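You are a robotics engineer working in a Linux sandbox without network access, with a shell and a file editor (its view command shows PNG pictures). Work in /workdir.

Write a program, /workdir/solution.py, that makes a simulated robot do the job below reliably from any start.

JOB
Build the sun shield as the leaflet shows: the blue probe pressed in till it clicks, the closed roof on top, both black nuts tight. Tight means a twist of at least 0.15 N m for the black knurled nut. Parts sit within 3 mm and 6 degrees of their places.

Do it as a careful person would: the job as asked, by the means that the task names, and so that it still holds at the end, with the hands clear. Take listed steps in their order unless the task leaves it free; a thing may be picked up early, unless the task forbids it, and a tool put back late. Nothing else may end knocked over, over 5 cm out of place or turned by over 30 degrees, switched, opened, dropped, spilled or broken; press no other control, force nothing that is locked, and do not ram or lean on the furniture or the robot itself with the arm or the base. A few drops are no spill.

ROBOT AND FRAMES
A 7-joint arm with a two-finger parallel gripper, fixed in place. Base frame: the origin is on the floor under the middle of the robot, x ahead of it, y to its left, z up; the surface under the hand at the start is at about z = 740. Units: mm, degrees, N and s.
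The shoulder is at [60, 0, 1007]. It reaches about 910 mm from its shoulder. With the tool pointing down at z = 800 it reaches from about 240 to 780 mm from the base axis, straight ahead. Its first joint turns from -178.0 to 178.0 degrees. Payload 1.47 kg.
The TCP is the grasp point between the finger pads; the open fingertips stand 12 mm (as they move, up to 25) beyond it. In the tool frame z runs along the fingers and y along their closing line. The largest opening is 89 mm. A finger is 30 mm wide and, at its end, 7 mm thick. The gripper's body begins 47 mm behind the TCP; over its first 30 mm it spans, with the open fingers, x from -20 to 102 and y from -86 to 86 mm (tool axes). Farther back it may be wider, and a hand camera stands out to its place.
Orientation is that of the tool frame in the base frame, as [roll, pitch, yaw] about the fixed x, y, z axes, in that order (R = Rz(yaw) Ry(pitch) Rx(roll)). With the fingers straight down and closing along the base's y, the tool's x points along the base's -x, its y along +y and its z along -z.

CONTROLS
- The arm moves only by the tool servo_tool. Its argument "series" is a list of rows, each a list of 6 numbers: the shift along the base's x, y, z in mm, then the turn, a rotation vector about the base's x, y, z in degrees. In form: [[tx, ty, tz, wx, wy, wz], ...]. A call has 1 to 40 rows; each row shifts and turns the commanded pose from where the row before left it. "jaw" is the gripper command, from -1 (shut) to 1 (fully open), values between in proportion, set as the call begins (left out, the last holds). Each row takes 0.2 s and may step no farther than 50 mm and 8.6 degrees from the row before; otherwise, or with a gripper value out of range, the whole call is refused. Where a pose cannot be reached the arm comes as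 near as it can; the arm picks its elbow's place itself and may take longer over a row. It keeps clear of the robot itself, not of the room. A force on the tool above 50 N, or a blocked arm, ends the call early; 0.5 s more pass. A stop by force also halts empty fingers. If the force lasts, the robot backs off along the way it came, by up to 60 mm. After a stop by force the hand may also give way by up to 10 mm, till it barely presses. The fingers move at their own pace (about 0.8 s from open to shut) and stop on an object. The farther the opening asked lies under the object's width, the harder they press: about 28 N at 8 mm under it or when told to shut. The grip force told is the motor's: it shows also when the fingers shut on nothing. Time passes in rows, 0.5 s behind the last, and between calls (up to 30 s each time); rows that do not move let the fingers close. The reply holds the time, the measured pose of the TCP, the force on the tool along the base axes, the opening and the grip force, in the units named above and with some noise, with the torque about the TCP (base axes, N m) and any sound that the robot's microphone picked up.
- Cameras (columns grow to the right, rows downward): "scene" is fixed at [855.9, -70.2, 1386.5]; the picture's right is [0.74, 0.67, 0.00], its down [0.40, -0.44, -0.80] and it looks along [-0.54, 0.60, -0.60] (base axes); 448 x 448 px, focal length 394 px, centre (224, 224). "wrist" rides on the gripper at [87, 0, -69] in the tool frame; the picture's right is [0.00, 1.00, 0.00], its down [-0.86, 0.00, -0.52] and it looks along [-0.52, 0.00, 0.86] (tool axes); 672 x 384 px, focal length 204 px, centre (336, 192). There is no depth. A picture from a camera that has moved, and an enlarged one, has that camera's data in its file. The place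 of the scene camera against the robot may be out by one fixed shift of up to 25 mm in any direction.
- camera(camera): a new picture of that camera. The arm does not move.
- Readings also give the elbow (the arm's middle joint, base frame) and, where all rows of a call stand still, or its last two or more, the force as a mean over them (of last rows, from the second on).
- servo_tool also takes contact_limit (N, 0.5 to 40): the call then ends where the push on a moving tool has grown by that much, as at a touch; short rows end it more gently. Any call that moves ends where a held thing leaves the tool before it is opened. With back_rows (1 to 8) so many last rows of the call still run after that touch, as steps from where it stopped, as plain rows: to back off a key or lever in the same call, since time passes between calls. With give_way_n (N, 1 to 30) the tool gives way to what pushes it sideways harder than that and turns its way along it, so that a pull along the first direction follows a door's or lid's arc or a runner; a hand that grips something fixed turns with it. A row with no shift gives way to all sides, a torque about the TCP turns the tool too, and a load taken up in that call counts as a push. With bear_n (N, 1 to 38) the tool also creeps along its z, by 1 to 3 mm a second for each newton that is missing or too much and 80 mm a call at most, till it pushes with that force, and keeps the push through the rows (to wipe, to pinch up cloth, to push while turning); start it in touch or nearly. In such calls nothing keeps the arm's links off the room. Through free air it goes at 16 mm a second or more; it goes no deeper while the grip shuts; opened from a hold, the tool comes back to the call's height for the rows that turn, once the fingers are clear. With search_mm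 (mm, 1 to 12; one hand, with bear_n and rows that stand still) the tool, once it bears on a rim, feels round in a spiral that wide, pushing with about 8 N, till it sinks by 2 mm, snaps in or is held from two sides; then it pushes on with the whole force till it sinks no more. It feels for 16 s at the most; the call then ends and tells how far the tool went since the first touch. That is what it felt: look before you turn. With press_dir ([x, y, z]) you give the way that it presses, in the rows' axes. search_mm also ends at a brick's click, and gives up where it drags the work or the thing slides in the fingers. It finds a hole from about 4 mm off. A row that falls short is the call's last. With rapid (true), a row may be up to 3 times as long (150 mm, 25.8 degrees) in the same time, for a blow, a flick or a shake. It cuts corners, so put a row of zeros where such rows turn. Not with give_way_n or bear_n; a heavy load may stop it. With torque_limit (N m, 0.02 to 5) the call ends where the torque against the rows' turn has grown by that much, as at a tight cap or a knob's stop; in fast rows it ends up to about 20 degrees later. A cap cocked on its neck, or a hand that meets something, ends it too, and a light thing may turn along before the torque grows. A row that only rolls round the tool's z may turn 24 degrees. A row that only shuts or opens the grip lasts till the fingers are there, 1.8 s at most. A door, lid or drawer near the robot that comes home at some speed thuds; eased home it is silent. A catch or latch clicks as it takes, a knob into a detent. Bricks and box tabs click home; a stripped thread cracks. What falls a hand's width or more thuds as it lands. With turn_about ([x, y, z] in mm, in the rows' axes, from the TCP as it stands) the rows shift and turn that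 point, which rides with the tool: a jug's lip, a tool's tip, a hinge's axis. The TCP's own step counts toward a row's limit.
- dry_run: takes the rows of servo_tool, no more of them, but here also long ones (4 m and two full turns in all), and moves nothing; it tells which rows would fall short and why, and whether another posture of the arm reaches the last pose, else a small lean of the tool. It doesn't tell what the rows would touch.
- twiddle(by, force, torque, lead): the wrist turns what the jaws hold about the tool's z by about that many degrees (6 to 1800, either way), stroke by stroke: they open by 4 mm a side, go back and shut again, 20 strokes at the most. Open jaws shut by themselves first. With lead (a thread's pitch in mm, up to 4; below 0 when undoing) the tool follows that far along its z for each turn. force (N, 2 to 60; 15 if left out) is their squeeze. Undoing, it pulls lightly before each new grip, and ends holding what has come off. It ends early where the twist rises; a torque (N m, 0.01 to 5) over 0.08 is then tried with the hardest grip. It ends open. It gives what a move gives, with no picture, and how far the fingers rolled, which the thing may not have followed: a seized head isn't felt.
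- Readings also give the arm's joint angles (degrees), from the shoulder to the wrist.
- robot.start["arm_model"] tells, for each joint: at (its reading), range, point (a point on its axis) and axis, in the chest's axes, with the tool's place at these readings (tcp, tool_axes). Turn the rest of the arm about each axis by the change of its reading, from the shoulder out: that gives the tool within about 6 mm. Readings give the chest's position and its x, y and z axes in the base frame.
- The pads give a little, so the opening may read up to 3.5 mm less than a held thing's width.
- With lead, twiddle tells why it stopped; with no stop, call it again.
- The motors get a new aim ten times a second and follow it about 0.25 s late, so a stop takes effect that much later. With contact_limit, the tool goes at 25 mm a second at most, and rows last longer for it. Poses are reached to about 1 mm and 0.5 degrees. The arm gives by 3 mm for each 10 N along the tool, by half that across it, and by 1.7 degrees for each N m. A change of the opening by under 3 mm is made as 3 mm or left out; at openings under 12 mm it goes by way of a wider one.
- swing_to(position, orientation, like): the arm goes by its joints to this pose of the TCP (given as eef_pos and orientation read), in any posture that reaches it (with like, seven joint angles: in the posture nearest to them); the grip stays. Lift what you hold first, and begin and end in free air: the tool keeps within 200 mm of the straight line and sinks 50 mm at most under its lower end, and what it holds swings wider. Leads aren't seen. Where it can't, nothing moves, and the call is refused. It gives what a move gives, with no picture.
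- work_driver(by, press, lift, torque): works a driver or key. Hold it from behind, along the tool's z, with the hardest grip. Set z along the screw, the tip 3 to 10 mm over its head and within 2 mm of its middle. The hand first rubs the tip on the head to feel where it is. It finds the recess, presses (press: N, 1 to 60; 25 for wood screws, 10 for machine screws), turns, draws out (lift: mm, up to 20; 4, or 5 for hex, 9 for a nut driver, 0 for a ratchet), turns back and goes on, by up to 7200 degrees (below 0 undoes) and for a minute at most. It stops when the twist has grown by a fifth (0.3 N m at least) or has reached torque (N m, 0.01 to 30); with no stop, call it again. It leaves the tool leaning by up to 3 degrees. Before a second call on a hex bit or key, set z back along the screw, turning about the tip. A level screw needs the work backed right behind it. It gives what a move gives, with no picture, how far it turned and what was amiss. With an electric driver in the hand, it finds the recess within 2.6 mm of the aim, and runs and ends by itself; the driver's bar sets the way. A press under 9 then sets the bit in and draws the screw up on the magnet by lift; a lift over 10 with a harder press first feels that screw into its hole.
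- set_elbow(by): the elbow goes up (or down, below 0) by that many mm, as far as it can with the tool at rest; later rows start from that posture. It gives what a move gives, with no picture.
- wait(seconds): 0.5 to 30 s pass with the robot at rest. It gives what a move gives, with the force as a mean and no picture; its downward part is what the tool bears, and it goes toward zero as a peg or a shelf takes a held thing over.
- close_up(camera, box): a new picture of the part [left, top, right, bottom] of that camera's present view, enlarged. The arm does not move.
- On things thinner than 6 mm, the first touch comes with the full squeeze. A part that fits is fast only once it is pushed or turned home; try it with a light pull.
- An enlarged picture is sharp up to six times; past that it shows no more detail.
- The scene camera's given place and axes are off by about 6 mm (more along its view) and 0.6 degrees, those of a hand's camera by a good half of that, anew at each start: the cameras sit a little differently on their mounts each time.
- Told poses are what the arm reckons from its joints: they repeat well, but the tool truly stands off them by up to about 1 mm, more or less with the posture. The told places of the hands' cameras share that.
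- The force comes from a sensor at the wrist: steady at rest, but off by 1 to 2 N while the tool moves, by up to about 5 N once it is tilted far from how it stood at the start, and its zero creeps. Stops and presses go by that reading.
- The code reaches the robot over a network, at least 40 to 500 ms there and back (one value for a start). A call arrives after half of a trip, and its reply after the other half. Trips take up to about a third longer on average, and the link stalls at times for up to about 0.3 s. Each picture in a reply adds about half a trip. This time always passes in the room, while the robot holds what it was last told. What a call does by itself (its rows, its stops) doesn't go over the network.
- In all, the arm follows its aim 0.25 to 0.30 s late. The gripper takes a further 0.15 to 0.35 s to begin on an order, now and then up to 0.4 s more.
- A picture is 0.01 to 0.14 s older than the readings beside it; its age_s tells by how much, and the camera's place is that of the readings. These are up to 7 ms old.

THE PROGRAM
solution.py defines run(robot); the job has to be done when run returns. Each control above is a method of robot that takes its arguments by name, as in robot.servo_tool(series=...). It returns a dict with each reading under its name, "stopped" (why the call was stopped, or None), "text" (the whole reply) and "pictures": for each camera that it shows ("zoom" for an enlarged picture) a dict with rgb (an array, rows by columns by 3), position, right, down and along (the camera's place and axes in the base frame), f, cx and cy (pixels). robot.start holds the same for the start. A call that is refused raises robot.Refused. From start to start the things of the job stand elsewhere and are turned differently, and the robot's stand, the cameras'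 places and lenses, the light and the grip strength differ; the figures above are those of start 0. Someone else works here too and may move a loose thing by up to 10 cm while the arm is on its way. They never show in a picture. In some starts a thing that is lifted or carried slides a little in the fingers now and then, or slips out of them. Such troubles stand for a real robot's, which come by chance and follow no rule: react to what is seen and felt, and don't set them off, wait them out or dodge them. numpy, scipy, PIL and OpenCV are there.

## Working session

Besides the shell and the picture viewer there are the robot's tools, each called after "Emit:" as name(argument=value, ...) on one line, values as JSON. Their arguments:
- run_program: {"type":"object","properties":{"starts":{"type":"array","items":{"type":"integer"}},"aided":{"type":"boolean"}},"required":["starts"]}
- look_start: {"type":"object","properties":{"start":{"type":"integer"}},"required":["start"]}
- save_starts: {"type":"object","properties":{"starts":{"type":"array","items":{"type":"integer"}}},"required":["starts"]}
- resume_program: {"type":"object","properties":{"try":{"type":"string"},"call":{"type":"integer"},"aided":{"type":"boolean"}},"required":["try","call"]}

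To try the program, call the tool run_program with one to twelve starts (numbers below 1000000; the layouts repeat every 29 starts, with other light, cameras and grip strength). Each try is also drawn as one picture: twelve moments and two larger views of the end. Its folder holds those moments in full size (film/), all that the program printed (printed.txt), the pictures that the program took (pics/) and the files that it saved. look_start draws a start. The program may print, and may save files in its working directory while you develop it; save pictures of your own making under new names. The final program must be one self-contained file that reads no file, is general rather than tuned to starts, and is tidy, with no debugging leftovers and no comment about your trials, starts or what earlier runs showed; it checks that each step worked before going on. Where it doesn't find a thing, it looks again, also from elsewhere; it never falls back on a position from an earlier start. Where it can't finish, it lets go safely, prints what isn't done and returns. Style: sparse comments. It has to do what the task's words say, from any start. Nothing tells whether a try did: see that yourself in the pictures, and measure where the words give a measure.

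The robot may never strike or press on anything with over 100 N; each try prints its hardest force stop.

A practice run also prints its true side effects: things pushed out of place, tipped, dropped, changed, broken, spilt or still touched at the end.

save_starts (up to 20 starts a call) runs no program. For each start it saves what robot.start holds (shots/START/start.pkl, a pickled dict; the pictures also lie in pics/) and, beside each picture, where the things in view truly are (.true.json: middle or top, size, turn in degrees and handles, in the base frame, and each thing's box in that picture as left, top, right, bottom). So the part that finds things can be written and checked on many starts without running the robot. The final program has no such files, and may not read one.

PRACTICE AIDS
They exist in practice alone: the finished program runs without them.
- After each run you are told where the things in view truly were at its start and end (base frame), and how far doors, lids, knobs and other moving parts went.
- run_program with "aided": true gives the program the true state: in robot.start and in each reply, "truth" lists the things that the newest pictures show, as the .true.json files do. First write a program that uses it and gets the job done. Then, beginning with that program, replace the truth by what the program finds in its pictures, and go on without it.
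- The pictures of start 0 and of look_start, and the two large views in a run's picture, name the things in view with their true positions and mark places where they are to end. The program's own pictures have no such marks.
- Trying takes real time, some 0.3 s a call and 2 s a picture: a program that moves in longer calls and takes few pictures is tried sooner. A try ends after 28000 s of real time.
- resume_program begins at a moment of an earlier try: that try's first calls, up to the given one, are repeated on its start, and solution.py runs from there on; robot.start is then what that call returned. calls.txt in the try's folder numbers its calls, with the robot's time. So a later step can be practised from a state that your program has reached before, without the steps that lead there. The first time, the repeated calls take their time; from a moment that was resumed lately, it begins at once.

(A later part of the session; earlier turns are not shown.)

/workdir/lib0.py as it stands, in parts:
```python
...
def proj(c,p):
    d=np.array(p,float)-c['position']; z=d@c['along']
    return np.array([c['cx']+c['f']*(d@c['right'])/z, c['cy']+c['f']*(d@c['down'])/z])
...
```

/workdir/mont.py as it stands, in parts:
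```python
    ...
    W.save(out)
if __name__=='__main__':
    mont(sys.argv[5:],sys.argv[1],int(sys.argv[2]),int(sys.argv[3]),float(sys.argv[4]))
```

```bash
cd /workdir; grep -E "^\[(0|-0)" runs/004_start7/printed.txt | head -12; cat > g.py <<'EOF'
import pickle,numpy as np,cv2
from lib0 import *
log=pickle.load(open('runs/004_start7/grip.pkl','rb'))
outs=[]
for tag,p,o,w,c in log:
    print(tag,p,o,w)
    R=Rot.from_euler('xyz',o,degrees=True).as_matrix()
    ax=R[:,1] if 'front' in tag else R[:,0]
    s=2.
    U,V=np.meshgrid(np.arange(-130,130,1/s),np.arange(-230,50,1/s))
    P=np.array(p)+U[...,None]*ax+V[...,None]*R[:,2]
    d=P-c['position'];z=d@c['along']
    im=cv2.remap(c['rgb'],(c['cx']+c['f']*(d@c['right'])/z-.5).astype('f4'),(c['cy']+c['f']*(d@c['down'])/z-.5).astype('f4'),cv2.INTER_CUBIC)
    im=(255*(im/255.)**.6).astype('u1')
    for u in range(-120,121,20):
        x=int((u+130)*s); im[::3,x]=(255,0,0) if u==0 else (255,255,0); cv2.putText(im,str(u),(x-8,10),0,.33,(255,0,255))
    for v in range(-220,41,20):
        y=int((v+230)*s); im[y,::3]=(255,0,0) if v==0 else (255,255,0); cv2.putText(im,str(v),(0,y),0,.33,(255,0,255))
    outs.append(im)
Image.fromarray(np.vstack([np.hstack([outs[0],outs[1],outs[2]]),np.hstack([outs[3],outs[4],outs[4]*0])])).save('pics/a.png')
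EOF
python3 g.py
```

```text
[0, 0, 0, 0, 0, 0] 22.5 [400.5, 379.7, 959.6] [180.0, -0.1, 44.8] [0.0, 0.0, 0.0]
[0, 0, 0, 0, 0, 0] 23.4 [400.5, 379.7, 959.6] [180.0, -0.1, 44.8] [-0.2, 0.1, 0.1]
[0, 0, 0, 0, 0, 0] 24.3 [400.5, 379.8, 959.6] [180.0, -0.1, 44.8] [0.1, 0.1, 0.2]
[0.3, 0, 0, 0, 0, 0] 25.2 [400.5, 379.7, 959.6] [180.0, -0.1, 44.8] [-0.2, 0.1, 0.1]
[0.3, 0, 0, 0, 0, 0] 26.1 [400.5, 379.7, 959.6] [180.0, -0.1, 44.8] [0.2, 0.1, -0.1]
[0.3, 0, 0, 0, 0, 0] 27.0 [400.5, 379.7, 959.6] [180.0, -0.1, 44.8] [0.2, 0.2, -0.3]
[0.3, 0, 0, 0, 0, 0] 27.9 [401.5, 380.2, 959.4] [180.0, -0.1, 44.8] [0.1, -0.2, -0.3]
[-0.3, 0, 0, 0, 0, 0] 28.8 [401.4, 380.2, 959.5] [180.0, -0.1, 44.8] [0.4, 0.1, -0.2]
[-0.3, 0, 0, 0, 0, 0] 29.7 [401.3, 379.2, 959.7] [180.0, -0.1, 44.8] [-0.2, -0.1, 0.0]
[-0.3, 0, 0, 0, 0, 0] 30.6 [400.2, 379.8, 959.6] [180.0, -0.1, 44.8] [-0.1, 0.1, -0.1]
[-0.3, 0, 0, 0, 0, 0] 31.5 [400.3, 379.7, 959.7] [180.0, -0.1, 44.8] [-0.1, 0.0, 0.1]
[0, 1, 0, 0, 0, 0.2] 32.4 [400.6, 380.8, 959.4] [180.0, -0.1, 44.8] [0.1, 0.0, 0.1]
front open [400.6, 379.9, 961.4] [-179.9, -19.9, 145.2] 88.8
front 58 [400.6, 379.9, 961.3] [-179.9, -19.9, 145.2] 58.0
front 15 [400.6, 379.9, 961.3] [-179.9, -19.9, 145.2] 15.5
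side 15 [399.0, 379.7, 960.1] [-159.9, -0.1, 55.6] 15.5
side open [399.0, 379.7, 960.1] [-159.9, -0.1, 55.6] 88.8
```

View /workdir/pics/a.png

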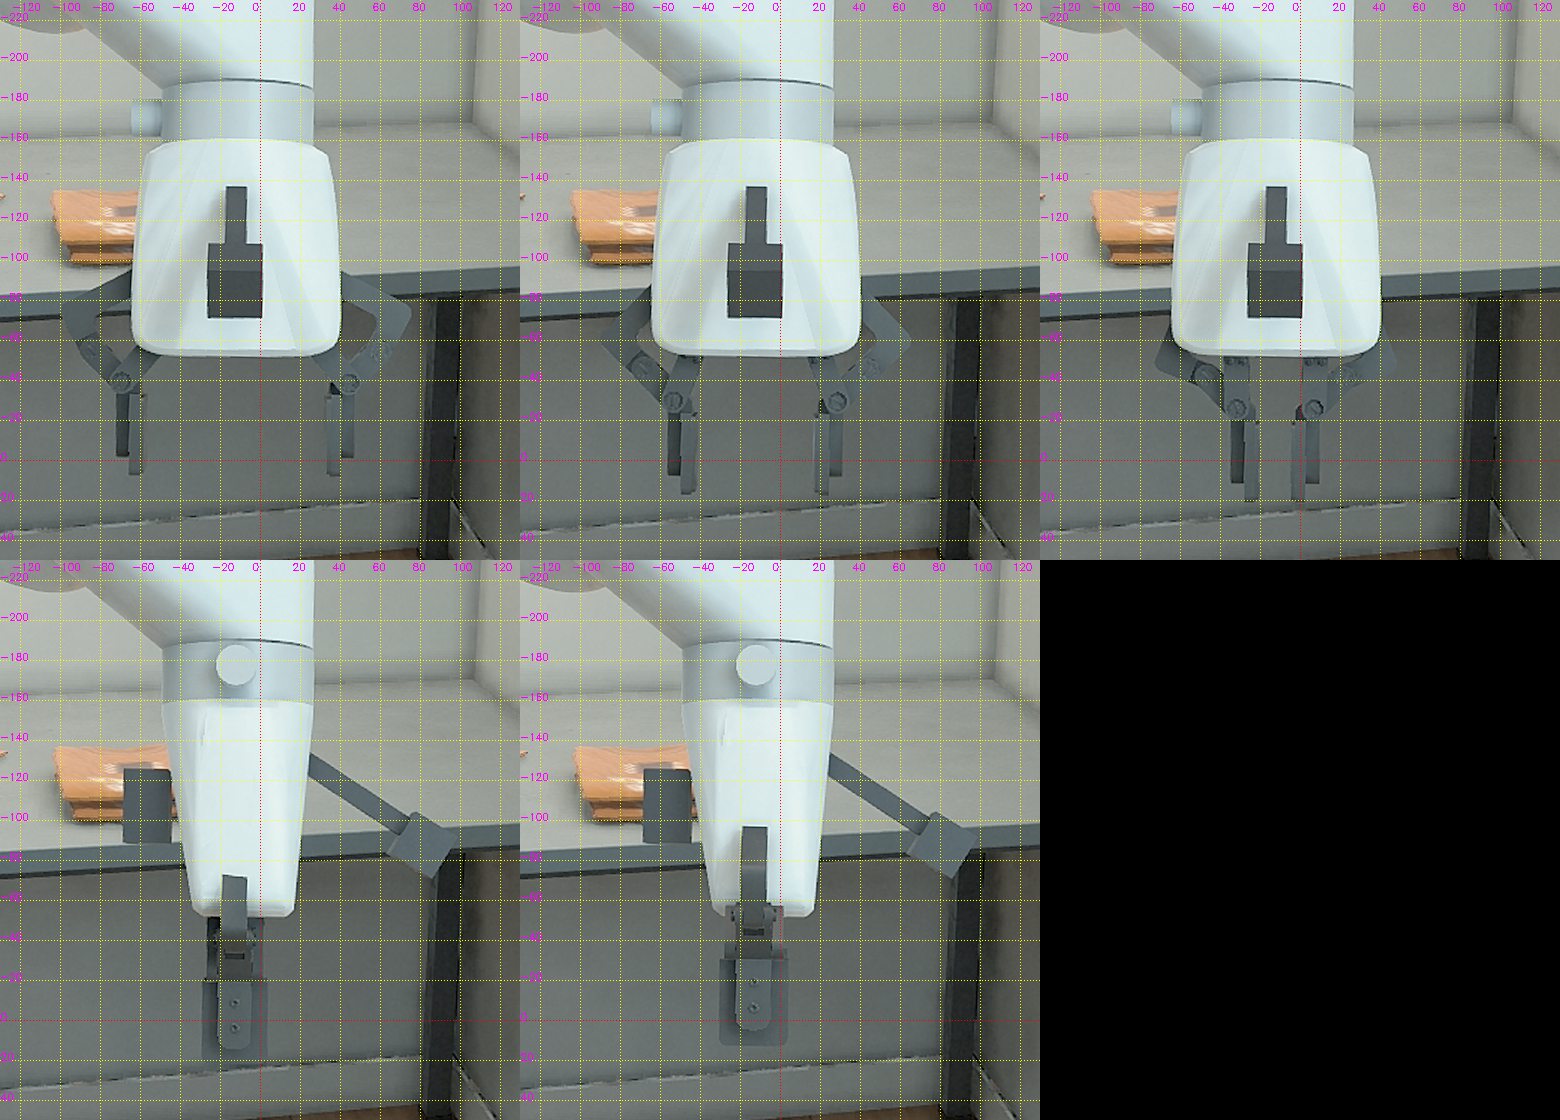

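```bash
cd /workdir; cat > lib1.py <<'EOF'
import numpy as np, pickle
from scipy.spatial.transform import Rotation as Rot
def Rof(r): return Rot.from_euler('xyz', r['orientation'], degrees=True).as_matrix()
def att(h,t=0):
    # t>0: tool z leans toward the heading (camera side up)
    return Rot.from_euler('ZYX',[h,-t,180],degrees=True).as_matrix()
CAM=np.array([86.5,0,-69.4])
def proj(c,p):
    d=np.array(p,float)-c['position']; z=d@c['along']
    return np.stack([c['cx']+c['f']*(d@c['right'])/z, c['cy']+c['f']*(d@c['down'])/z],-1)
class A:
    def __init__(s,robot):
        s.r=robot; s.last=robot.start; s.p=np.array(s.last['eef_pos']); s.h=180.; s.t=0.; s.log=[]
    def go(s,p,h=None,t=None,step=40,**kw):
        h=s.h if h is None else h; t=s.t if t is None else t
        p=np.array(p,float)
        n=int(max(1,np.ceil(np.linalg.norm(p-s.p)/step),np.ceil(np.hypot(h-s.h,t-s.t)/8)))
        rows=[]
        for i in range(n):
            R0=att(s.h+(h-s.h)*i/n,s.t+(t-s.t)*i/n);R1=att(s.h+(h-s.h)*(i+1)/n,s.t+(t-s.t)*(i+1)/n)
            rows.append(list(map(float,np.r_[(p-s.p)/n,Rot.from_matrix(R1@R0.T).as_rotvec(degrees=True)])))
        while rows:
            s.last=s.r.servo_tool(series=rows[:40],**kw); rows=rows[40:]
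            if s.last['stopped']: break
        s.p,s.h,s.t=p,h,t
        r=s.last
        if r['stopped']: s.p=np.array(r['eef_pos'])
        print(np.round(p,1),h,t,'->',r['eef_pos'],r['orientation'],r['ft_force'],r['grip_width'],r['joint angles'],r['stopped'])
        return r
    def jaw(s,w):
        s.last=s.r.servo_tool(series=[[0]*6],jaw=float(np.clip(w/89*2-1,-1,1))); print('jaw',w,s.last['grip_width'],s.last['finger_force'],s.last['ft_force'])
    def cam(s):
        R=Rof(s.last); T=np.c_[[0,1,0],[-.8555,0,-.5178],[-.5178,0,.8555]]; C=R@T
        return dict(position=np.array(s.last['eef_pos'])+R@CAM,right=C[:,0],down=C[:,1],along=C[:,2],f=203.7,cx=336,cy=192)
    def zoom(s,p,k,tag):
        u=proj(s.cam(),p); w,h=672/k,384/k
        l=min(max(u[0]-w/2,0),672-w);t=min(max(u[1]-h/2,0),384-h)
        r=s.r.close_up(camera='wrist',box=[float(l),float(t),float(l+w),float(t+h)])
        s.log.append(dict(tag=tag,state={k:v for k,v in s.last.items() if k!='pictures'},pic=r['pictures']['zoom'],reply={k:v for k,v in r.items() if k!='pictures'}))
    def aim(s,target,h,t,d,ang=-20):
        # target at distance d, ang degrees below the picture's centre
        a=np.radians(31.2+ang); R=att(h,t)
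        return s.go(np.array(target)-R@(CAM+d*np.array([-np.sin(a),0,np.cos(a)])),h,t)
    def save(s): pickle.dump(s.log,open('log.pkl','wb'))
EOF
cat lib1.py > solution.py; cat >> solution.py <<'EOF'
def run(robot):
    a=A(robot)
    S=np.array([383,423,790.])
    a.go(a.p+[0,0,0],180)
    for h,t,d in [(180,0,200),(135,0,200),(135,35,230),(135,-20,220),(45,0,200),(45,0,300),(45,40,240),(-45,0,200),(-45,35,230),(-45,-20,220),(-100,0,200)]:
        if abs(h-a.h)>1: a.go([383,423,960],h,0)
        a.aim(S,h,t,d); a.zoom(S,3.2*d/200,'stand')
        if t==0 and d==200:
            for sg in (1,-1): a.zoom(S+[21.2*sg,-21.2*sg,80],6,'tip')
    a.go([383,423,960],45,0)
    a.go([383-60,423-60,930],45,70)
    a.go([383-60,423-60,850],45,70); a.zoom(S,2,'side'); a.zoom(S,1,'side')
    a.go([383-60,423-60,850],45,90); a.zoom(S+[0,0,20],2,'side');  a.zoom(S+[21,-21,70],6,'side')
    a.go([383-60,423-60,960],45,70)
    a.go([383,423,960],45,0)
    for P,k,tag in (([608,403,747.5],6,'probe'),([347,620,754],6,'nut'),([489,508,755],2.4,'ring')):
        for h,t,d in [(45,0,150),(135,0,150),(135,-22,150),(-45,0,150),(45,60,150)]:
            if t==60 and tag!='ring' : continue
            a.go(np.r_[a.p[:2],930],h,0)
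            R=att(h,t);an=np.radians(11.2 if t==0 else 31.2); q=np.array(P)-R@(CAM+d*np.array([-np.sin(an),0,np.cos(an)]))
            if tag=='ring' and t==60: continue
            q[2]=max(q[2],800)
            if np.hypot(*(q[:2]-S[:2]))<130: continue
            a.go(np.r_[q[:2],930]); a.go(q,h,t); a.zoom(P,k,tag)
    a.save()
EOF
```

```text
(no output)
```

Emit:
run_program(starts=[7], aided=true)

```text
start 7: the program ran to its end; ended at 120 s after 93 calls; force stops 3, the hardest at 64 N; side effects: none; picture: runs/005_start7/film.png
truly, at the start (base frame, mm): white louvre ring middle [489.0, 508.0, 749.0], turned 155.0 degrees; white louvre ring middle [192.0, 425.0, 749.0], turned 26.0 degrees; white louvre ring middle [274.0, 515.0, 749.0], turned -50.0 degrees; white shield roof middle [501.0, 363.0, 749.0], turned -40.0 degrees; blue air probe middle [608.0, 403.0, 747.0], turned 8.0 degrees; black knurled nut middle [347.0, 620.0, 747.0], turned 53.0 degrees; black knurled nut middle [524.0, 430.0, 747.0], turned 40.0 degrees; wooden probe holder middle [397.0, 260.0, 747.0], turned -45.0 degrees; shield stand middle [383.0, 423.0, 805.0], turned -45.0 degrees
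truly, at the end (base frame, mm): white louvre ring middle [492.0, 593.0, 749.0], turned 180.0 degrees; white louvre ring middle [192.0, 425.0, 749.0], turned 26.0 degrees; white louvre ring middle [273.0, 514.0, 749.0], turned -51.0 degrees; white shield roof middle [501.0, 363.0, 749.0], turned -40.0 degrees; blue air probe middle [608.0, 403.0, 747.0], turned 8.0 degrees; black knurled nut middle [437.0, 563.0, 747.0], turned 69.0 degrees; black knurled nut middle [548.0, 414.0, 747.0], turned 65.0 degrees; shield stand middle [383.0, 423.0, 805.0], turned -45.0 degrees; shield leaflet middle [648.0, 701.0, 873.0], turned -42.0 degrees; scrap tray middle [293.0, 753.0, 754.0], turned -45.0 degrees; wooden probe holder middle [397.0, 260.0, 747.0], turned -45.0 degrees; orange battery cover middle [177.0, 870.0, 829.0], turned -45.0 degrees; field battery base middle [177.0, 870.0, 797.0], turned -45.0 degrees
 135 -22 -> [337.2, 629.6, 809.9] [-157.7, 11.2, -112.8] [1.5, 0.5, 0.6] 88.8 [-94.2, -49.0, 160.6, 78.6, -12.4, 46.6, -163.2] None
[337.2 629.8 930. ] -45 0 -> [335.7, 627.7, 848.2] [-164.6, 13.6, -172.7] [1.7, 0.7, 0.8] 88.8 [-100.2, -71.5, 150.9, 27.8, 8.3, 90.8, -117.9] None
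[306.4 660.6 930. ] -45 0 -> [334.3, 628.8, 847.3] [-164.5, 13.6, -172.7] [1.3, 0.7, 0.5] 88.8 [-101.0, -73.0, 151.7, 24.7, 7.8, 92.2, -117.4] None
[306.4 660.6 831.7] -45 0 -> [333.5, 635.6, 760.3] [-166.0, 13.9, -172.9] [1.4, 5.3, 12.2] 89.2 [-97.6, -74.9, 150.4, 37.2, 10.5, 77.9, -116.2] None
[306.4 660.6 930. ] 45 0 -> [331.8, 628.2, 829.9] [-163.7, 14.0, -99.4] [1.2, 0.4, 0.7] 88.8 [-107.0, -39.9, 175.4, 89.2, -18.2, 35.7, -175.3] None
[306.4 660.6 930. ] 135 0 -> [330.4, 628.5, 828.9] [-163.2, 13.9, -98.5] [1.1, 0.3, 0.6] 88.8 [-106.6, -39.9, 175.2, 89.5, -18.7, 35.4, -175.4] None
[529.6 467.4 930. ] 135 0 -> [356.1, 604.1, 828.5] [-162.5, 14.4, -99.2] [1.7, 0.0, 0.8] 88.8 [-109.6, -37.4, 175.3, 94.3, -20.5, 32.1, -175.6] None
[529.6 467.4 832.7] 135 0 -> [346.6, 614.7, 747.5] [-163.7, 15.4, -98.8] [-8.6, 3.6, 19.1] 85.2 [-108.1, -47.2, 173.7, 92.6, -20.2, 23.3, -173.3] None
[529.6 467.4 930. ] 135 0 -> [356.5, 603.2, 827.5] [-162.5, 14.4, -99.2] [2.1, -0.2, 0.9] 88.8 [-109.1, -37.4, 174.6, 94.5, -20.0, 31.9, -175.9] None
[479.2 517.8 930. ] 135 0 -> [306.4, 654.1, 828.3] [-162.5, 14.4, -99.2] [1.3, 0.7, 0.6] 88.8 [-101.4, -43.2, 172.2, 84.3, -17.0, 37.7, -172.8] None
[479.2 517.8 812.9] 135 -22 -> [297.1, 667.2, 761.7] [-148.3, 4.0, -95.4] [5.9, 2.1, 5.8] 87.2 [-91.4, -60.0, 163.2, 67.4, -22.4, 49.8, -168.7] stopped in row 3: the force on the tool passed its limit at 64 N (the readings are from after the stop); the commanded pose is now the measured one
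[297.1 667.2 930. ] -45 0 -> [295.1, 665.2, 786.0] [-151.1, 6.0, -124.0] [2.6, 0.9, 0.6] 88.8 [-97.1, -82.7, 160.3, 18.0, -9.2, 86.5, -154.2] None
[448.4 548.6 930. ] -45 0 -> [445.2, 547.4, 785.6] [-151.2, 6.0, -124.0] [1.7, 1.5, 0.9] 88.8 [-99.3, -53.9, 153.9, 76.6, -10.8, 51.9, -163.0] None
[448.4 548.6 832.7] -45 0 -> [441.6, 561.2, 758.4] [-153.5, 7.8, -123.1] [4.8, -0.9, 6.3] 87.2 [-100.8, -56.5, 156.2, 75.8, -10.5, 47.5, -162.1] stopped in row 3: the force on the tool passed its limit at 51 N (the readings are from after the stop); the commanded pose is now the measured one
[441.6 561.2 930. ] 45 0 -> [438.4, 560.0, 809.5] [-152.9, 7.6, -95.1] [2.0, 1.2, 1.2] 88.8 [-116.1, -40.7, 175.5, 92.2, -34.8, 34.1, -175.2] None
```

```bash
cd /workdir; head -42 runs/005_start7/printed.txt | cut -c1-190 | sed 's/ 88.8 / /'
```

```text
[ 334.2  160.4 1007. ] 180 0.0 -> [334.2, 160.4, 1007.0] [179.9, 0.1, -180.0] [0.1, 0.0, 0.2] [53.0, -33.5, -18.5, 139.0, -10.5, 73.3, -139.5] None
[430.7 423.  916.8] 180 0 -> [430.5, 422.4, 915.9] [180.0, 0.0, -180.0] [0.0, 0.1, -0.3] [59.1, 20.4, -12.0, 99.4, 4.8, 60.6, -134.5] None
[383. 423. 960.] 135 0 -> [384.0, 422.9, 960.4] [179.8, -0.1, 135.0] [0.3, -0.4, -0.3] [69.6, 12.8, -18.8, 103.0, 4.6, 64.8, -85.6] None
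[416.7 389.3 916.8] 135 0 -> [417.0, 389.2, 916.2] [179.9, -0.1, 135.0] [-0.2, 0.0, -0.1] [65.5, 14.5, -19.6, 108.3, 5.8, 58.0, -91.7] None
[470.6 335.4 894. ] 135 35 -> [471.1, 335.3, 893.3] [-179.9, -35.0, 135.0] [-1.7, -0.7, -1.3] [40.1, 25.0, -16.7, 100.2, 41.0, 75.1, -128.9] None
[376.7 429.3 942.6] 135 -20 -> [377.4, 429.2, 942.0] [180.0, 20.1, 135.1] [1.1, 0.7, 0.2] [78.4, 18.2, -19.7, 100.1, -14.5, 68.5, -69.7] None
[383. 423. 960.] 45 0 -> [383.2, 422.8, 960.5] [-179.9, 0.0, 44.8] [-0.2, 0.2, -0.2] [79.0, 13.7, -29.2, 102.9, 7.4, 65.3, 2.6] None
[349.3 389.3 916.8] 45 0 -> [349.2, 389.0, 916.6] [-179.9, -0.1, 44.9] [-0.3, -0.4, -0.1] [80.9, 6.7, -28.4, 118.5, 3.9, 55.6, 5.5] None
[ 363.   403.  1014.9] 45 0 -> [363.7, 403.1, 1015.5] [-179.9, 0.0, 45.0] [0.3, -0.1, -0.2] [78.9, 5.8, -27.3, 102.8, 2.9, 72.0, 5.9] None
[285.9 325.9 891.5] 45 40 -> [286.5, 326.3, 891.1] [179.7, -40.2, 45.2] [2.3, 0.5, 0.4] [18.5, -23.1, 31.2, 169.1, -37.0, -11.9, 45.8] None
[383. 423. 960.] -45 0 -> [384.4, 423.8, 960.2] [179.8, -0.1, -45.0] [0.0, 0.0, 0.1] [23.1, 14.8, 32.9, 102.1, -8.8, 65.9, 103.7] None
[349.3 456.7 916.8] -45 0 -> [349.8, 457.7, 916.8] [179.8, -0.1, -44.9] [0.0, -0.1, 0.1] [28.1, 19.2, 33.3, 104.2, -12.0, 60.3, 110.9] None
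[295.4 510.6 894. ] -45 35 -> [296.2, 510.9, 894.7] [-179.9, -34.9, -45.2] [2.4, 1.4, 0.8] [59.9, 38.8, 24.7, 79.7, -42.0, 90.2, 137.6] None
[389.3 416.7 942.6] -45 -20 -> [389.0, 418.5, 942.8] [-180.0, 20.0, -44.8] [-0.7, 0.0, 0.1] [12.3, 15.6, 35.2, 106.7, 12.7, 60.6, 85.0] None
[383. 423. 960.] -100 0 -> [384.9, 423.3, 959.3] [-179.9, -0.2, -100.0] [-0.3, 0.1, 0.0] [27.7, 14.1, 27.6, 102.4, -7.3, 65.4, 157.6] None
[391.3 469.9 916.8] -100 0 -> [392.9, 470.5, 917.9] [-179.9, 0.1, -99.9] [0.3, 0.0, -0.1] [32.5, 24.8, 26.6, 95.2, -12.2, 62.8, 162.5] None
[383. 423. 960.] 45 0 -> [384.6, 422.9, 960.3] [179.8, 0.0, 45.1] [0.4, 0.0, -0.3] [5.0, 19.7, 54.4, 102.1, -17.5, 67.1, 19.5] None
[323. 363. 930.] 45 70 -> [324.7, 362.6, 930.4] [-179.8, -69.8, 44.8] [3.3, 0.9, 1.4] [27.0, 15.3, 40.1, 165.7, 24.5, -71.3, -10.5] None
[323. 363. 850.] 45 70 -> [324.5, 362.4, 850.7] [-179.7, -69.9, 44.7] [3.5, 1.3, 1.5] [34.1, 40.8, 29.1, 158.7, 17.1, -89.7, -14.0] None
[323. 363. 850.] 45 90 -> [324.9, 363.1, 851.6] [-148.0, -89.7, 13.1] [3.7, 1.8, 2.2] [107.2, 70.4, -36.7, 151.8, 37.8, -94.4, 49.3] None
[323. 363. 960.] 45 70 -> [324.2, 362.2, 960.5] [179.6, -69.8, 45.3] [3.2, 1.1, 1.5] [150.9, 22.0, -90.1, 169.5, 7.7, -54.8, 21.7] None
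[383. 423. 960.] 45 0 -> [384.9, 423.2, 960.6] [-180.0, 0.2, 45.0] [-0.1, -0.5, 0.2] [-71.9, -25.7, 114.1, 101.3, 25.0, 69.7, -9.8] None
[383. 423. 930.] 45 0 -> [384.5, 423.4, 930.1] [-180.0, 0.2, 44.9] [0.1, -0.3, 0.4] [-72.6, -27.8, 115.5, 104.3, 27.5, 65.8, -11.3] None
[567.4 362.4 930. ] 45 0 -> [568.9, 362.7, 932.5] [-180.0, 0.1, 45.0] [0.3, -0.4, 0.3] [-109.5, -44.3, 125.7, 76.2, 35.5, 77.0, -28.5] None
[567.4 362.4 825.2] 45 0 -> [569.1, 363.0, 826.2] [-180.0, 0.1, 45.0] [0.1, 0.2, 0.0] [-109.7, -50.7, 130.2, 83.8, 40.7, 64.8, -31.8] None
[567.4 362.4 930. ] 135 0 -> [568.5, 363.1, 930.4] [179.7, 0.1, 135.0] [0.0, 0.0, -0.1] [-116.7, -38.2, 139.7, 78.1, 24.8, 72.2, -113.2] None
[648.6 362.4 930. ] 135 0 -> [650.8, 362.7, 930.9] [179.8, 0.0, 134.9] [0.1, 0.3, 0.3] [-135.6, -57.5, 145.3, 41.3, 28.7, 86.7, -112.6] None
[648.6 362.4 825.2] 135 0 -> [649.6, 361.9, 825.9] [179.9, 0.0, 134.9] [0.5, 0.3, -0.5] [-130.6, -59.9, 144.3, 56.7, 32.1, 71.7, -116.4] None
[648.6 362.4 930. ] 135 0 -> [650.1, 362.7, 929.1] [179.9, 0.1, 134.9] [0.0, -0.1, -0.7] [-135.1, -57.4, 144.6, 42.0, 29.3, 86.4, -112.8] None
[598.2 412.8 930. ] 135 0 -> [599.4, 413.4, 931.0] [179.8, 0.1, 134.9] [0.3, 0.3, 0.0] [-125.0, -52.4, 142.6, 52.2, 29.0, 82.6, -108.9] None
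[598.2 412.8 805.4] 135 -22 -> [598.9, 413.5, 806.6] [179.8, 22.1, 135.2] [1.7, 0.7, 0.9] [-109.8, -60.9, 135.7, 68.7, 18.0, 60.0, -99.5] None
[598.2 412.8 930. ] -45 0 -> [599.2, 411.9, 833.0] [179.7, 17.4, 95.8] [0.7, 0.5, 0.3] [-130.5, -77.2, 136.8, 20.3, 26.7, 96.2, -60.7] None
[567.4 443.6 930. ] -45 0 -> [567.9, 442.5, 833.8] [179.7, 17.5, 95.8] [0.7, 0.5, -0.2] [-124.0, -74.0, 136.5, 27.9, 26.6, 94.1, -58.7] None
[567.4 443.6 825.2] -45 0 -> [561.9, 447.5, 759.8] [-178.9, 17.0, 96.8] [-10.8, -1.5, 43.6] 89.5 [-122.9, -79.4, 136.5, 30.6, 29.5, 87.8, -58.7] None
[567.4 443.6 930. ] 45 0 -> [567.6, 442.8, 832.7] [-179.9, 17.1, -173.9] [1.0, 0.1, 0.4] [-109.8, -44.4, 145.9, 88.7, 18.7, 40.1, -152.0] None
[306.4 579.4 930. ] 45 0 -> [308.5, 578.7, 833.0] [179.9, 17.3, -174.2] [1.2, 0.4, 0.4] [-77.4, -41.2, 141.2, 95.2, 12.4, 44.0, -121.3] None
[306.4 579.4 831.7] 45 0 -> [309.2, 580.2, 755.1] [-179.7, 17.0, -174.3] [-5.5, -13.2, 34.6] 89.5 [-81.1, -49.4, 146.1, 94.3, 15.0, 36.9, -120.8] None
[306.4 579.4 930. ] 135 0 -> [306.4, 579.3, 796.4] [-179.6, 17.3, -117.5] [0.8, -0.1, 0.4] [-108.4, -33.4, 175.4, 106.8, 1.2, 22.7, -175.3] None
[387.6 579.4 930. ] 135 0 -> [330.8, 579.8, 796.5] [-178.6, 17.2, -118.2] [0.9, -0.2, 0.2] [-109.3, -35.2, 174.2, 103.8, 1.2, 24.1, -176.1] None
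[387.6 579.4 831.7] 135 0 -> [331.3, 587.2, 754.5] [-179.1, 18.2, -118.2] [0.1, -1.2, 2.7] 89.5 [-109.9, -41.0, 175.1, 102.5, 2.2, 18.5, -176.7] stopped in row 3: the force on the tool passe
[331.3 587.2 930. ] 135 0 -> [330.0, 586.6, 928.0] [-179.0, 18.3, -118.2] [0.7, -0.4, -0.4] [-108.4, -23.6, 173.4, 98.6, 0.6, 39.6, -176.1] None
[337.2 629.8 930. ] 135 0 -> [337.1, 628.9, 927.9] [-179.0, 18.3, -118.2] [0.5, 0.0, 0.1] [-107.5, -31.9, 172.8, 85.8, 1.7, 44.3, -175.7] None
```

```bash
cd /workdir; cat > show.py <<'EOF'
import pickle,sys,numpy as np,cv2
from PIL import Image
def grid(ims,out,cols=3,scale=1,labels=None):
    ims=[cv2.resize(np.ascontiguousarray(i),None,fx=scale,fy=scale,interpolation=cv2.INTER_AREA if scale<1 else cv2.INTER_CUBIC) for i in ims]
    h=max(i.shape[0] for i in ims);w=max(i.shape[1] for i in ims)
    W=np.zeros((h*((len(ims)+cols-1)//cols),w*cols,3),'u1')
    for k,i in enumerate(ims):
        i=i.copy(); cv2.putText(i,str(labels[k] if labels else k),(2,12),0,.45,(255,0,255))
        W[k//cols*h:k//cols*h+i.shape[0],k%cols*w:k%cols*w+i.shape[1]]=i
    Image.fromarray(W).save(out)
if __name__=='__main__':
    L=pickle.load(open(sys.argv[1],'rb'))
    idx=eval(sys.argv[2]) if len(sys.argv)>2 else range(len(L))
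    grid([L[i]['pic']['rgb'] for i in idx],'pics/a.png',int(sys.argv[3]) if len(sys.argv)>3 else 3,float(sys.argv[4]) if len(sys.argv)>4 else 1,[f"{i} {L[i]['tag']}" for i in idx])
EOF
python3 -c "
import pickle
L=pickle.load(open('runs/005_start7/log.pkl','rb'))
print([(i,l['tag']) for i,l in enumerate(L)]); print(L[0]['reply'])"; python3 show.py runs/005_start7/log.pkl "[0,6,7,8,12,16,17,21,23,24,25,26]" 3 .75
```

```text
[(0, 'stand'), (1, 'tip'), (2, 'tip'), (3, 'stand'), (4, 'tip'), (5, 'tip'), (6, 'stand'), (7, 'stand'), (8, 'stand'), (9, 'tip'), (10, 'tip'), (11, 'stand'), (12, 'stand'), (13, 'stand'), (14, 'tip'), (15, 'tip'), (16, 'stand'), (17, 'stand'), (18, 'stand'), (19, 'tip'), (20, 'tip'), (21, 'side'), (22, 'side'), (23, 'side'), (24, 'side'), (25, 'probe'), (26, 'probe'), (27, 'probe'), (28, 'probe'), (29, 'nut'), (30, 'nut'), (31, 'nut'), (32, 'nut'), (33, 'ring'), (34, 'ring'), (35, 'ring')]
{'stopped': None, 'text': '3.20 times; it has an f, cx and cy of its own', '3.20 times; it has an f, cx and cy of its own': '', 'truth': [{'name': 'white louvre ring', 'centre': [489.0, 508.0, 749.0], 'size': [92.0, 56.0, 18.0], 'yaw': 155.0, 'tilt': 0, 'foot_top_z': [740.0, 758.0]}, {'name': 'white louvre ring', 'centre': [192.0, 425.0, 749.0], 'size': [92.0, 56.0, 18.0], 'yaw': 26.0, 'tilt': 0, 'foot_top_z': [740.0, 758.0]}, {'name': 'white louvre ring', 'centre': [274.0, 515.0, 749.0], 'size': [92.0, 56.0, 18.0], 'yaw': -50.0, 'tilt': 0, 'foot_top_z': [740.0, 758.0]}, {'name': 'white shield roof', 'centre': [501.0, 363.0, 749.0], 'size': [92.0, 56.0, 18.0], 'yaw': -40.0, 'tilt': 0, 'foot_top_z': [740.0, 758.0]}, {'name': 'blue air probe', 'centre': [608.0, 403.0, 747.0], 'size': [15.0, 15.0, 47.0], 'yaw': 8.0, 'tilt': 90, 'foot_top_z': [740.0, 755.0]}, {'name':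 'black knurled nut', 'centre': [347.0, 620.0, 747.0], 'size': [23.0, 23.0, 14.0], 'yaw': 53.0, 'tilt': 0, 'foot_top_z': [740.0, 754.0]}, {'name': 'black knurled nut', 'centre': [524.0, 430.0, 747.0], 'size': [23.0, 23.0, 14.0], 'yaw': 40.0, 'tilt': 0, 'foot_top_z': [740.0, 754.0]}, {'name': 'shield stand', 'centre': [383.0, 423.0, 805.0], 'size': [116.0, 116.0, 130.0], 'yaw': -45.0, 'tilt': 0, 'foot_top_z': [740.0, 870.0]}, {'name': 'wooden probe holder', 'centre': [397.0, 260.0, 747.0], 'size': [40.0, 40.0, 15.0], 'yaw': -45.0, 'tilt': 0, 'foot_top_z': [740.0, 755.0]}, {'name': 'shield leaflet', 'centre': [648.0, 701.0, 873.0], 'size': [420.0, 193.0, 265.0], 'yaw': -42.0, 'tilt': 0, 'foot_top_z': [740.0, 1005.0]}, {'name': 'scrap tray', 'centre': [293.0, 753.0, 754.0], 'size': [110.0, 85.0, 28.0], 'yaw': -45.0, 'tilt': 0, 'foot_top_z': [740.0, 768.0]}]}
```

View /workdir/pics/a.png

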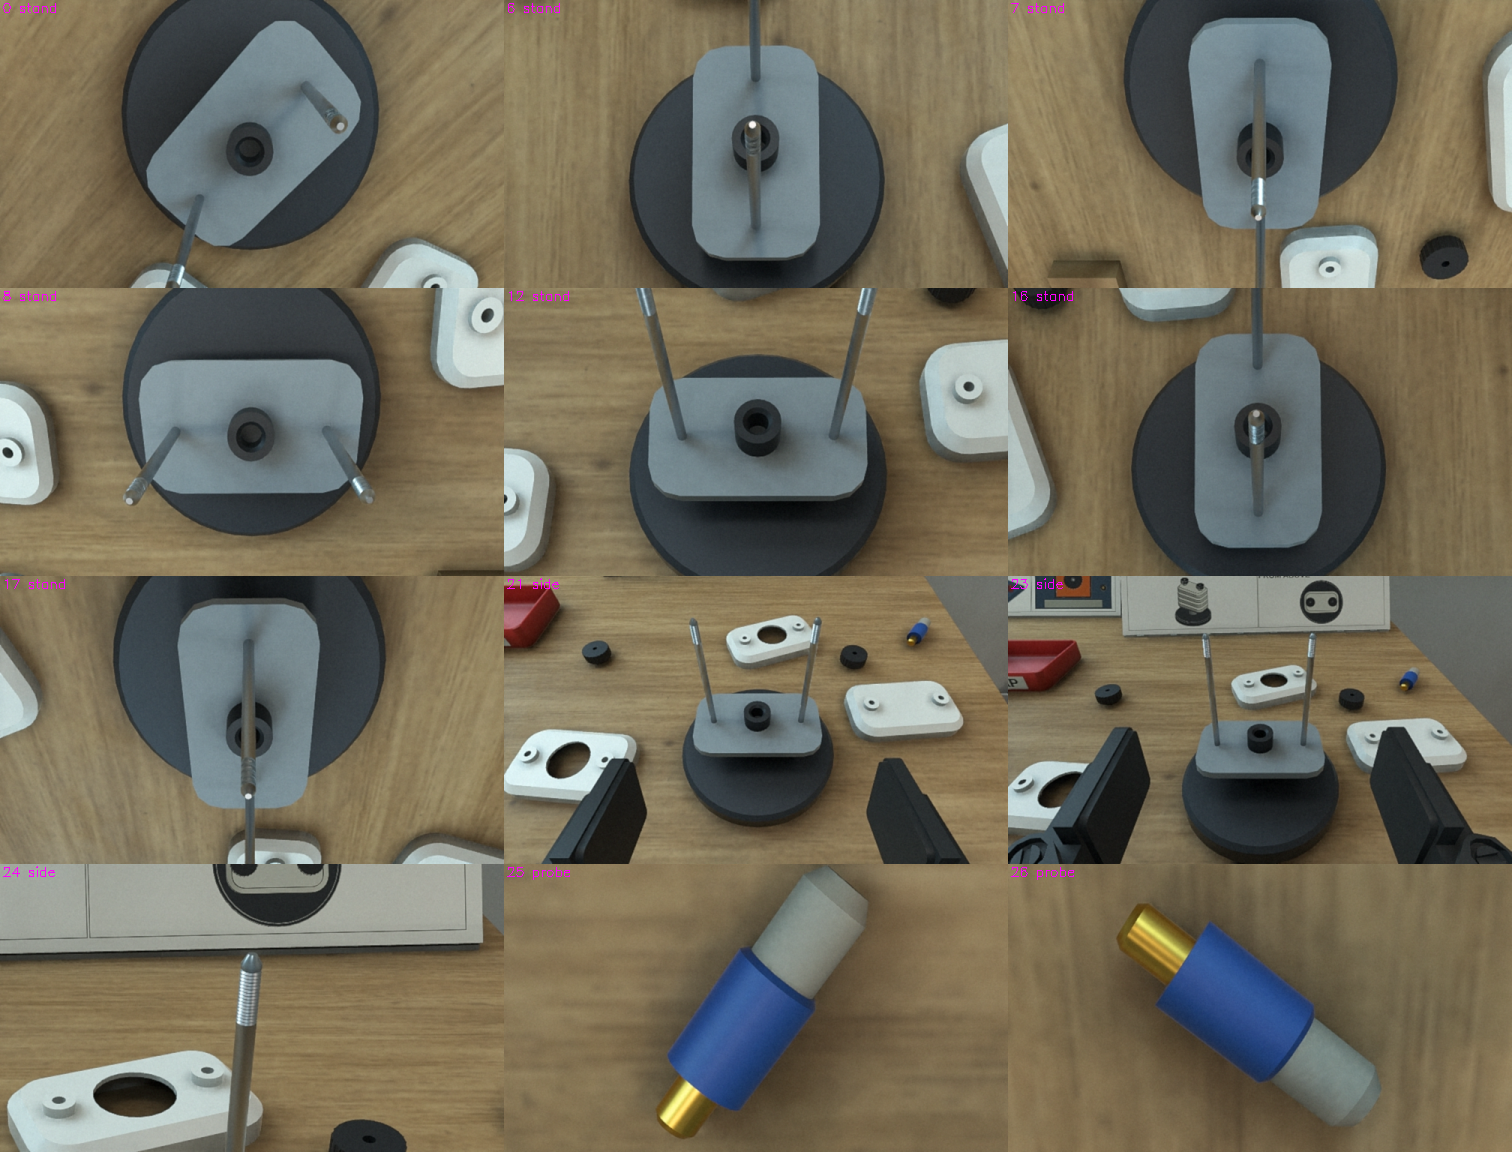

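```bash
cd /workdir; cat > vis.py <<'EOF'
import numpy as np, cv2
from scipy.spatial.transform import Rotation as Rot
from scipy.optimize import least_squares
from scipy.ndimage import map_coordinates, gaussian_filter1d

def rv(w): return Rot.from_rotvec(w, degrees=True).as_matrix()
def unit(v): return v/np.linalg.norm(v,axis=-1,keepdims=True)

class View:
    def __init__(s,pic):
        s.rgb=pic['rgb']; s.f=pic['f']; s.c=np.array([pic['cx'],pic['cy']])-.5
        s.C0=Rot.from_matrix(np.c_[pic['right'],pic['down'],pic['along']]).as_matrix(); s.o0=np.array(pic['position'],float)
        s.cal(np.zeros(6))
    def cal(s,k):
        s.o=s.o0+s.C0@k[:3]; s.C=s.C0@rv(k[3:6]); return s
    def px(s,P):
        d=(P-s.o)@s.C
        return s.c+s.f*d[...,:2]/d[...,2:]
    def ray(s,u):
        u=np.asarray(u,float)
        return np.concatenate([(u-s.c)/s.f,np.ones(u.shape[:-1]+(1,))],-1)@s.C.T
    def hit(s,u,z):
        r=s.ray(u); return s.o+r*((z-s.o[2])/r[...,2:])

def edges(v,chan,P,N,reach,floor=2.):
    """Strongest fall of chan along the outward normals N, within reach mm of P."""
    u=v.px(P); 
    return u

def find(v,chan,P,T,N,reach,floor=1.5):
    u=v.px(P); t=unit(v.px(P+.01*T)-u); n=np.c_[t[:,1],-t[:,0]]
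    n*=np.sign(np.sum((v.px(P+.01*N)-u)*n,1))[:,None]
    scale=v.f/((P-v.o)@v.C[:,2])
    r=max(3,int(reach*np.median(scale)))
    s=np.arange(-r-2,r+2.1,.5)
    prof=0
    for o in (-1.5,0,1.5):
        q=u[:,None]+s[None,:,None]*n[:,None]+o*t[:,None]
        prof=prof+map_coordinates(chan,[q[...,1],q[...,0]],order=1,mode='nearest')/3
    g=-2*gaussian_filter1d(prof,2.,axis=1,order=1,mode='nearest')
    i=np.argmax((g*np.exp(-.5*(s/r)**2))[:,4:-4],1)+4; a=np.arange(len(u))
    for _ in range(2):
        i=np.clip(i+(g[a,i+1]>g[a,i])-1*(g[a,i-1]>g[a,i]),2,len(s)-3)
    l,m,h=g[a,i-1],g[a,i],g[a,i+1]
    ok=(m>floor)&(m>=l)&(m>=h)
    d=s[i]+.25*(l-h)/np.minimum(l-2*m+h,-1e-6)
    q=u+d[:,None]*n
    H,W=chan.shape
    ok&=(q[:,0]>3)&(q[:,0]<W-4)&(q[:,1]>3)&(q[:,1]<H-4)
    return q,n/scale[:,None],ok
EOF
cat > ident.py <<'EOF'
import pickle,sys
from vis import *
from show import grid
np.set_printoptions(precision=2,suppress=True,linewidth=150)
L=pickle.load(open(sys.argv[1],'rb'))
V=[View(l['pic']) for l in L if l['tag']=='stand']
def circ(r,z,n=48,c=(0,0)):
    a=np.arange(n)*2*np.pi/n+.01; N=np.c_[np.cos(a),np.sin(a),0*a]
    return N*r+[c[0],c[1],z],np.c_[-N[:,1],N[:,0],0*a],N
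def seg(a,b,N,n):
    a,b=np.array(a,float),np.array(b,float)
    return a+(b-a)*np.linspace(0,1,n)[:,None],np.tile(unit(b-a),(n,1)),np.tile(np.array(N,float),(n,1))
def model(g):
    a,b,rs,hs,rb,zb=g
    out=[]
    for s in (1,-1):
        out.append(seg([-28,s*b,0],[28,s*b,0],[0,s,0],30)); out.append(seg([s*a,-9,0],[s*a,9,0],[s,0,0],12))
    out.append(circ(rs,hs)); out.append(circ(rs,0))
    k=np.concatenate([np.full(len(o[0]),i) for i,o in enumerate(out)])
    return [np.vstack(x) for x in zip(*out)]+[k]
x=np.r_[np.zeros(6),eval(sys.argv[2]),785,-45,41,23,9,10,58,-35]
def world(x):
    P,T,N,k=model(x[10:]); R=rv([0,0,x[9]]); return P@R.T+x[6:9],T@R.T,N@R.T,k
for reach in (8,5,3,2,1,.6):
    obs=[]
    P,T,N,k=world(x)
    for v in V:
        v.cal(x[:6]); ch=v.rgb[...,2].astype('f4')
        facing=np.sum((v.o-P)*N,1)>0
        q,n,ok=find(v,ch,P,T,np.where((k>=4)[:,None],-N,N),reach)
        ok&=np.where(k==4,~facing,np.where(k==5,facing,True))
        if reach>4: ok&=k<4
        obs.append((q,n,ok))
    def res(x):
        P=world(x)[0]
        return np.concatenate([np.sum((v.cal(x[:6]).px(P)-q)*n,1)[ok] for v,(q,n,ok) in zip(V,obs)]+[(x-x0)*.01])
    x0=x.copy()
    s=least_squares(res,x,loss='cauchy',f_scale=reach/5); x=s.x
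    print(reach,x,np.median(abs(s.fun)).round(3))
P,T,N,k=world(x)
ims=[]
for v,(q,n,ok) in zip(V,obs):
    r=np.sum((v.cal(x[:6]).px(P)-q)*n,1)
    print([round(float(np.median(r[ok&(k==i)])),2) if (ok&(k==i)).any() else None for i in range(6)])
pickle.dump(x,open('x.pkl','wb'))
EOF
python3 ident.py runs/005_start7/log.pkl 383,423
```

```text
8 [  0.86   0.88  -5.63  -0.1   -1.42   3.58 383.86 422.97 787.07 -48.49  43.57  25.36   9.    10.    58.   -35.  ] 0.12
5 [  0.74   0.72  -5.33  -0.1   -1.35   3.46 383.89 422.94 787.2  -48.36  43.46  25.31   9.    10.    58.   -35.  ] 0.115
3 [  0.93   0.99  -5.68  -0.07  -1.04   2.48 383.92 422.88 787.33 -47.38  43.48  25.34   9.    11.04  58.   -35.  ] 0.135
2 [  0.89   1.03  -5.78  -0.07  -1.07   2.59 383.93 422.87 787.37 -47.49  43.48  25.35   9.02  10.96  58.   -35.  ] 0.13
1 [  0.97   1.4   -6.72  -0.07  -1.12   2.66 383.94 422.88 787.38 -47.58  43.69  25.45   9.07  10.94  58.   -35.  ] 0.122
0.6 [  1.06   1.83  -7.75  -0.05  -1.03   2.33 383.96 422.88 787.39 -47.24  43.93  25.57   9.13  10.96  58.   -35.  ] 0.12
[-0.23, -0.03, 0.05, 0.12, 0.16, -0.17]
[-0.04, 0.13, 0.02, -0.14, -0.1, 0.08]
[-0.01, 0.16, 0.04, 0.03, 0.12, -0.04]
[0.35, 0.24, -0.29, -0.03, -0.2, 0.21]
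[-0.04, 0.22, -0.21, -0.21, 0.26, -0.2]
[-0.11, 0.61, -0.05, -0.02, 0.13, -0.3]
[0.02, -0.03, 0.14, 0.28, 0.13, -0.17]
[0.08, -0.08, -0.16, -0.07, -0.0, 0.03]
[0.09, 0.38, 0.02, -1.18, -0.13, 0.1]
[0.04, -0.16, 0.05, 0.24, -0.13, 0.08]
[-0.09, -0.18, 0.05, 0.1, -0.1, 0.07]
```

```bash
cd /workdir; cat > kin.py <<'EOF'
import numpy as np
from scipy.spatial.transform import Rotation as Rot
from scipy.optimize import least_squares
def rv(w): return Rot.from_rotvec(w, degrees=True).as_matrix()
def att(h,t=0): return Rot.from_euler('ZYX',[h,-t,180],degrees=True).as_matrix()
def wrap(a): return (a+180)%360-180
class Kin:
    def __init__(s,start):
        m=start['arm_model']; s.at=np.array(m['at']); s.lo,s.hi=np.array(m['range']).T
        s.base=np.array(start['chest position'])
        s.pt=np.array(m['point'])+s.base; s.ax=np.array(m['axis']); s.ax/=np.linalg.norm(s.ax,axis=1)[:,None]
        s.tcp=np.array(m['tcp'])+s.base; s.R0=Rot.from_matrix(np.array(m['tool_axes']).T).as_matrix()
    def fk(s,q):
        R=np.eye(3);t=np.zeros(3);pts=[]
        Rs=rv(s.ax*(q-s.at)[:,None])
        for Ri,p in zip(Rs,s.pt):
            pts.append(R@p+t); t=t+R@(p-Ri@p); R=R@Ri
        return R@s.tcp+t,R@s.R0,np.array(pts)
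    def ik(s,p,h,t):
        R=att(h,t); w=np.array(p)-R[:,2]*200-s.pt[0]; az=np.degrees(np.arctan2(w[1],w[0]))
        q0=np.array([az,20,0,100,0,60,np.clip(wrap(az-h),-160,160)])
        def f(q):
            P,Q,_=s.fk(q)
            return np.r_[P-p,3*Rot.from_matrix(Q@R.T).as_rotvec(degrees=True),.01*q[2]]
        r=least_squares(f,q0,bounds=(s.lo+6,s.hi-6),max_nfev=60)
        return r.x,np.linalg.norm(r.fun[:6])
EOF
python3 -c "
import json,pickle
from kin import *
np.set_printoptions(precision=0,suppress=True,linewidth=150)
St={0:(454,423),5:(419,387),8:(454,494)}
B=np.array([[.7071,-.7071],[.7071,.7071]])
for i in range(12):
    T=json.load(open(f'shots/{i}/pics/000_scene.true.json'))['things']+json.load(open(f'shots/{i}/pics/000_wrist.true.json'))['things']
    s=[t for t in T if t['name']=='shield stand']
    if not s: print(i,'no stand');continue
    s=np.array(s[0]['centre'][:2]); seen=[];o=''
    for t in T:
        if t['centre'] not in seen and t['name']!='shield stand': seen.append(t['centre']); o+=' %s%s'%(t['name'].split()[-1][:4],B@(np.array(t['centre'][:2])-s))
    print(i,B@s,o)
K=Kin(pickle.load(open('shots/0/start.pkl','rb')))
for S in [(313,423),(348,387),(454,423),(489,317),(454,494),(520,423)]:
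  for h,t in [(45,70),(45,-35),(45,-45),(45,-60)]:
    print(S,h,t,*K.ik(np.r_[S,835],h,t))
"
```

```text
0 no stand
1 [-78. 520.]  ring[ -27. -117.] ring[-131.  101.] ring[ 21. 177.] roof[148.  88.] prob[112.  -8.] nut[178. -83.] nut[180.  -1.] hold[ 125. -105.]
2 [-78. 520.]  ring[-120. -124.] ring[-220.   32.] ring[ 52. 142.] roof[  13. -153.] prob[187.  18.] nut[-119.   -6.] nut[201. -82.] hold[ 125. -105.]
3 [ 22. 620.]  ring[-175.  -92.] ring[-158.   21.] ring[-121.  119.] roof[127. 127.] prob[  81. -117.] nut[ -0. -95.] nut[ 12. 175.] hold[ 125. -105.]
4 [-78. 620.]  ring[-201. -123.] ring[-162.   19.] ring[  27. -127.] roof[ 16. 152.] prob[-113.  -92.] nut[ 110. -158.] nut[116.  14.] hold[ 125. -105.]
5 no stand
6 [122. 570.]  ring[ -18. -115.] ring[-36. 162.] ring[-168.   14.] roof[145. 141.] prob[ 187. -158.] nut[-132.  -76.] nut[115. -20.] knob[-462.  170.] cove[-462.  170.] tray[-296.  170.] cell[-445.  153.]
7 [-28. 570.]  ring[ 15. 135.] ring[-136. -134.] ring[-142.  -12.] roof[126.  41.] prob[173. 145.] nut[-165.  114.] nut[ 95. 105.] hold[ 125. -105.]
8 no stand
9 [-78. 620.]  ring[-199.  -69.] ring[-128.   78.] ring[117.  90.] roof[  33. -139.] prob[  1. 112.] nut[176. -90.] nut[146.   4.] hold[ 125. -105.]
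10 [-28. 520.]  ring[-152.  -53.] ring[ -18. -129.] ring[-122.  110.] roof[  6. 137.] prob[160. -20.] nut[163.  65.] nut[114.  45.] hold[ 124. -105.] tray[-298.  170.]
11 [ 23. 570.]  ring[ -32. -151.] ring[-245.   32.] ring[-165. -134.] roof[142.  69.] prob[ -4. -93.] nut[ 203. -104.] nut[-129.  -25.] hold[ 124. -105.]
(313, 423) 45 70 [ 76.  40.  -4. 150.  26. -78.   7.] 0.010348470141865712
(313, 423) 45 -35 [56. 42.  0. 79.  6. 93.  9.] 4.968122039157728e-13
(313, 423) 45 -45 [ 55.  53.   0.  62.   8. 109.  10.] 9.782186489461938e-12
(313, 423) 45 -60 [ 51.  78.  15.  23.   0. 136.  17.] 9.249220049639804
(348, 387) 45 70 [ 62.  40.  -0. 153.  16. -82.   4.] 1.629117345244252e-11
(348, 387) 45 -35 [51. 40.  0. 82.  4. 93.  5.] 3.5430292378376925e-12
(348, 387) 45 -45 [ 51.  51.   0.  66.   4. 108.   6.] 2.6658646901572926e-13
(348, 387) 45 -60 [ 48.  78.   9.  23.   0. 137.  10.] 4.922259659315739
(454, 423) 45 70 [ 49.  42.  -0. 137.   4. -69.  -0.] 7.221235370500599e-13
(454, 423) 45 -35 [ 46.  73.   1.  23.   0. 117.   2.] 7.307234693024124
(454, 423) 45 -45 [ 46.  74.   2.  23.   0. 120.   2.] 31.529957959877915
(454, 423) 45 -60 [ 46.  75.   2.  23.   0. 125.   3.] 67.442563748704
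(489, 317) 45 70 [ 29.  41.   0. 144. -16. -74.  -1.] 4.723395070130921e-13
(489, 317) 45 -35 [ 38.  53.  -0.  60.  -4. 102.  -6.] 2.6374035832988224e-13
(489, 317) 45 -45 [ 40.  75.  -6.  23.  -0. 126.  -9.] 3.595946108948681
(489, 317) 45 -60 [ 42.  76. -10.  23.  -0. 131. -11.] 38.16082932721162
(454, 494) 45 70 [ 56.  46.  -0. 125.  12. -61.  -2.] 3.960477399397947e-13
(454, 494) 45 -35 [ 49.  73.   4.  23.   0. 109.   7.] 37.556778253834516
(454, 494) 45 -45 [ 49.  73.   5.  23.  -0. 112.   7.] 62.042682651445865
(454, 494) 45 -60 [ 47.  74.   8.  23.   0. 116.   9.] 98.43615250825631
(520, 423) 45 70 [ 41.  45.   0. 127.  -4. -62.   1.] 3.2447644510164873e-13
(520, 423) 45 -35 [ 43.  73.  -2.  23.   0. 110.  -2.] 34.09595645769858
(520, 423) 45 -45 [ 44.  73.  -2.  23.   0. 113.  -3.] 58.684999262395905
(520, 423) 45 -60 [ 44.  74.  -3.  23.   0. 118.  -3.] 95.27937372533206
```

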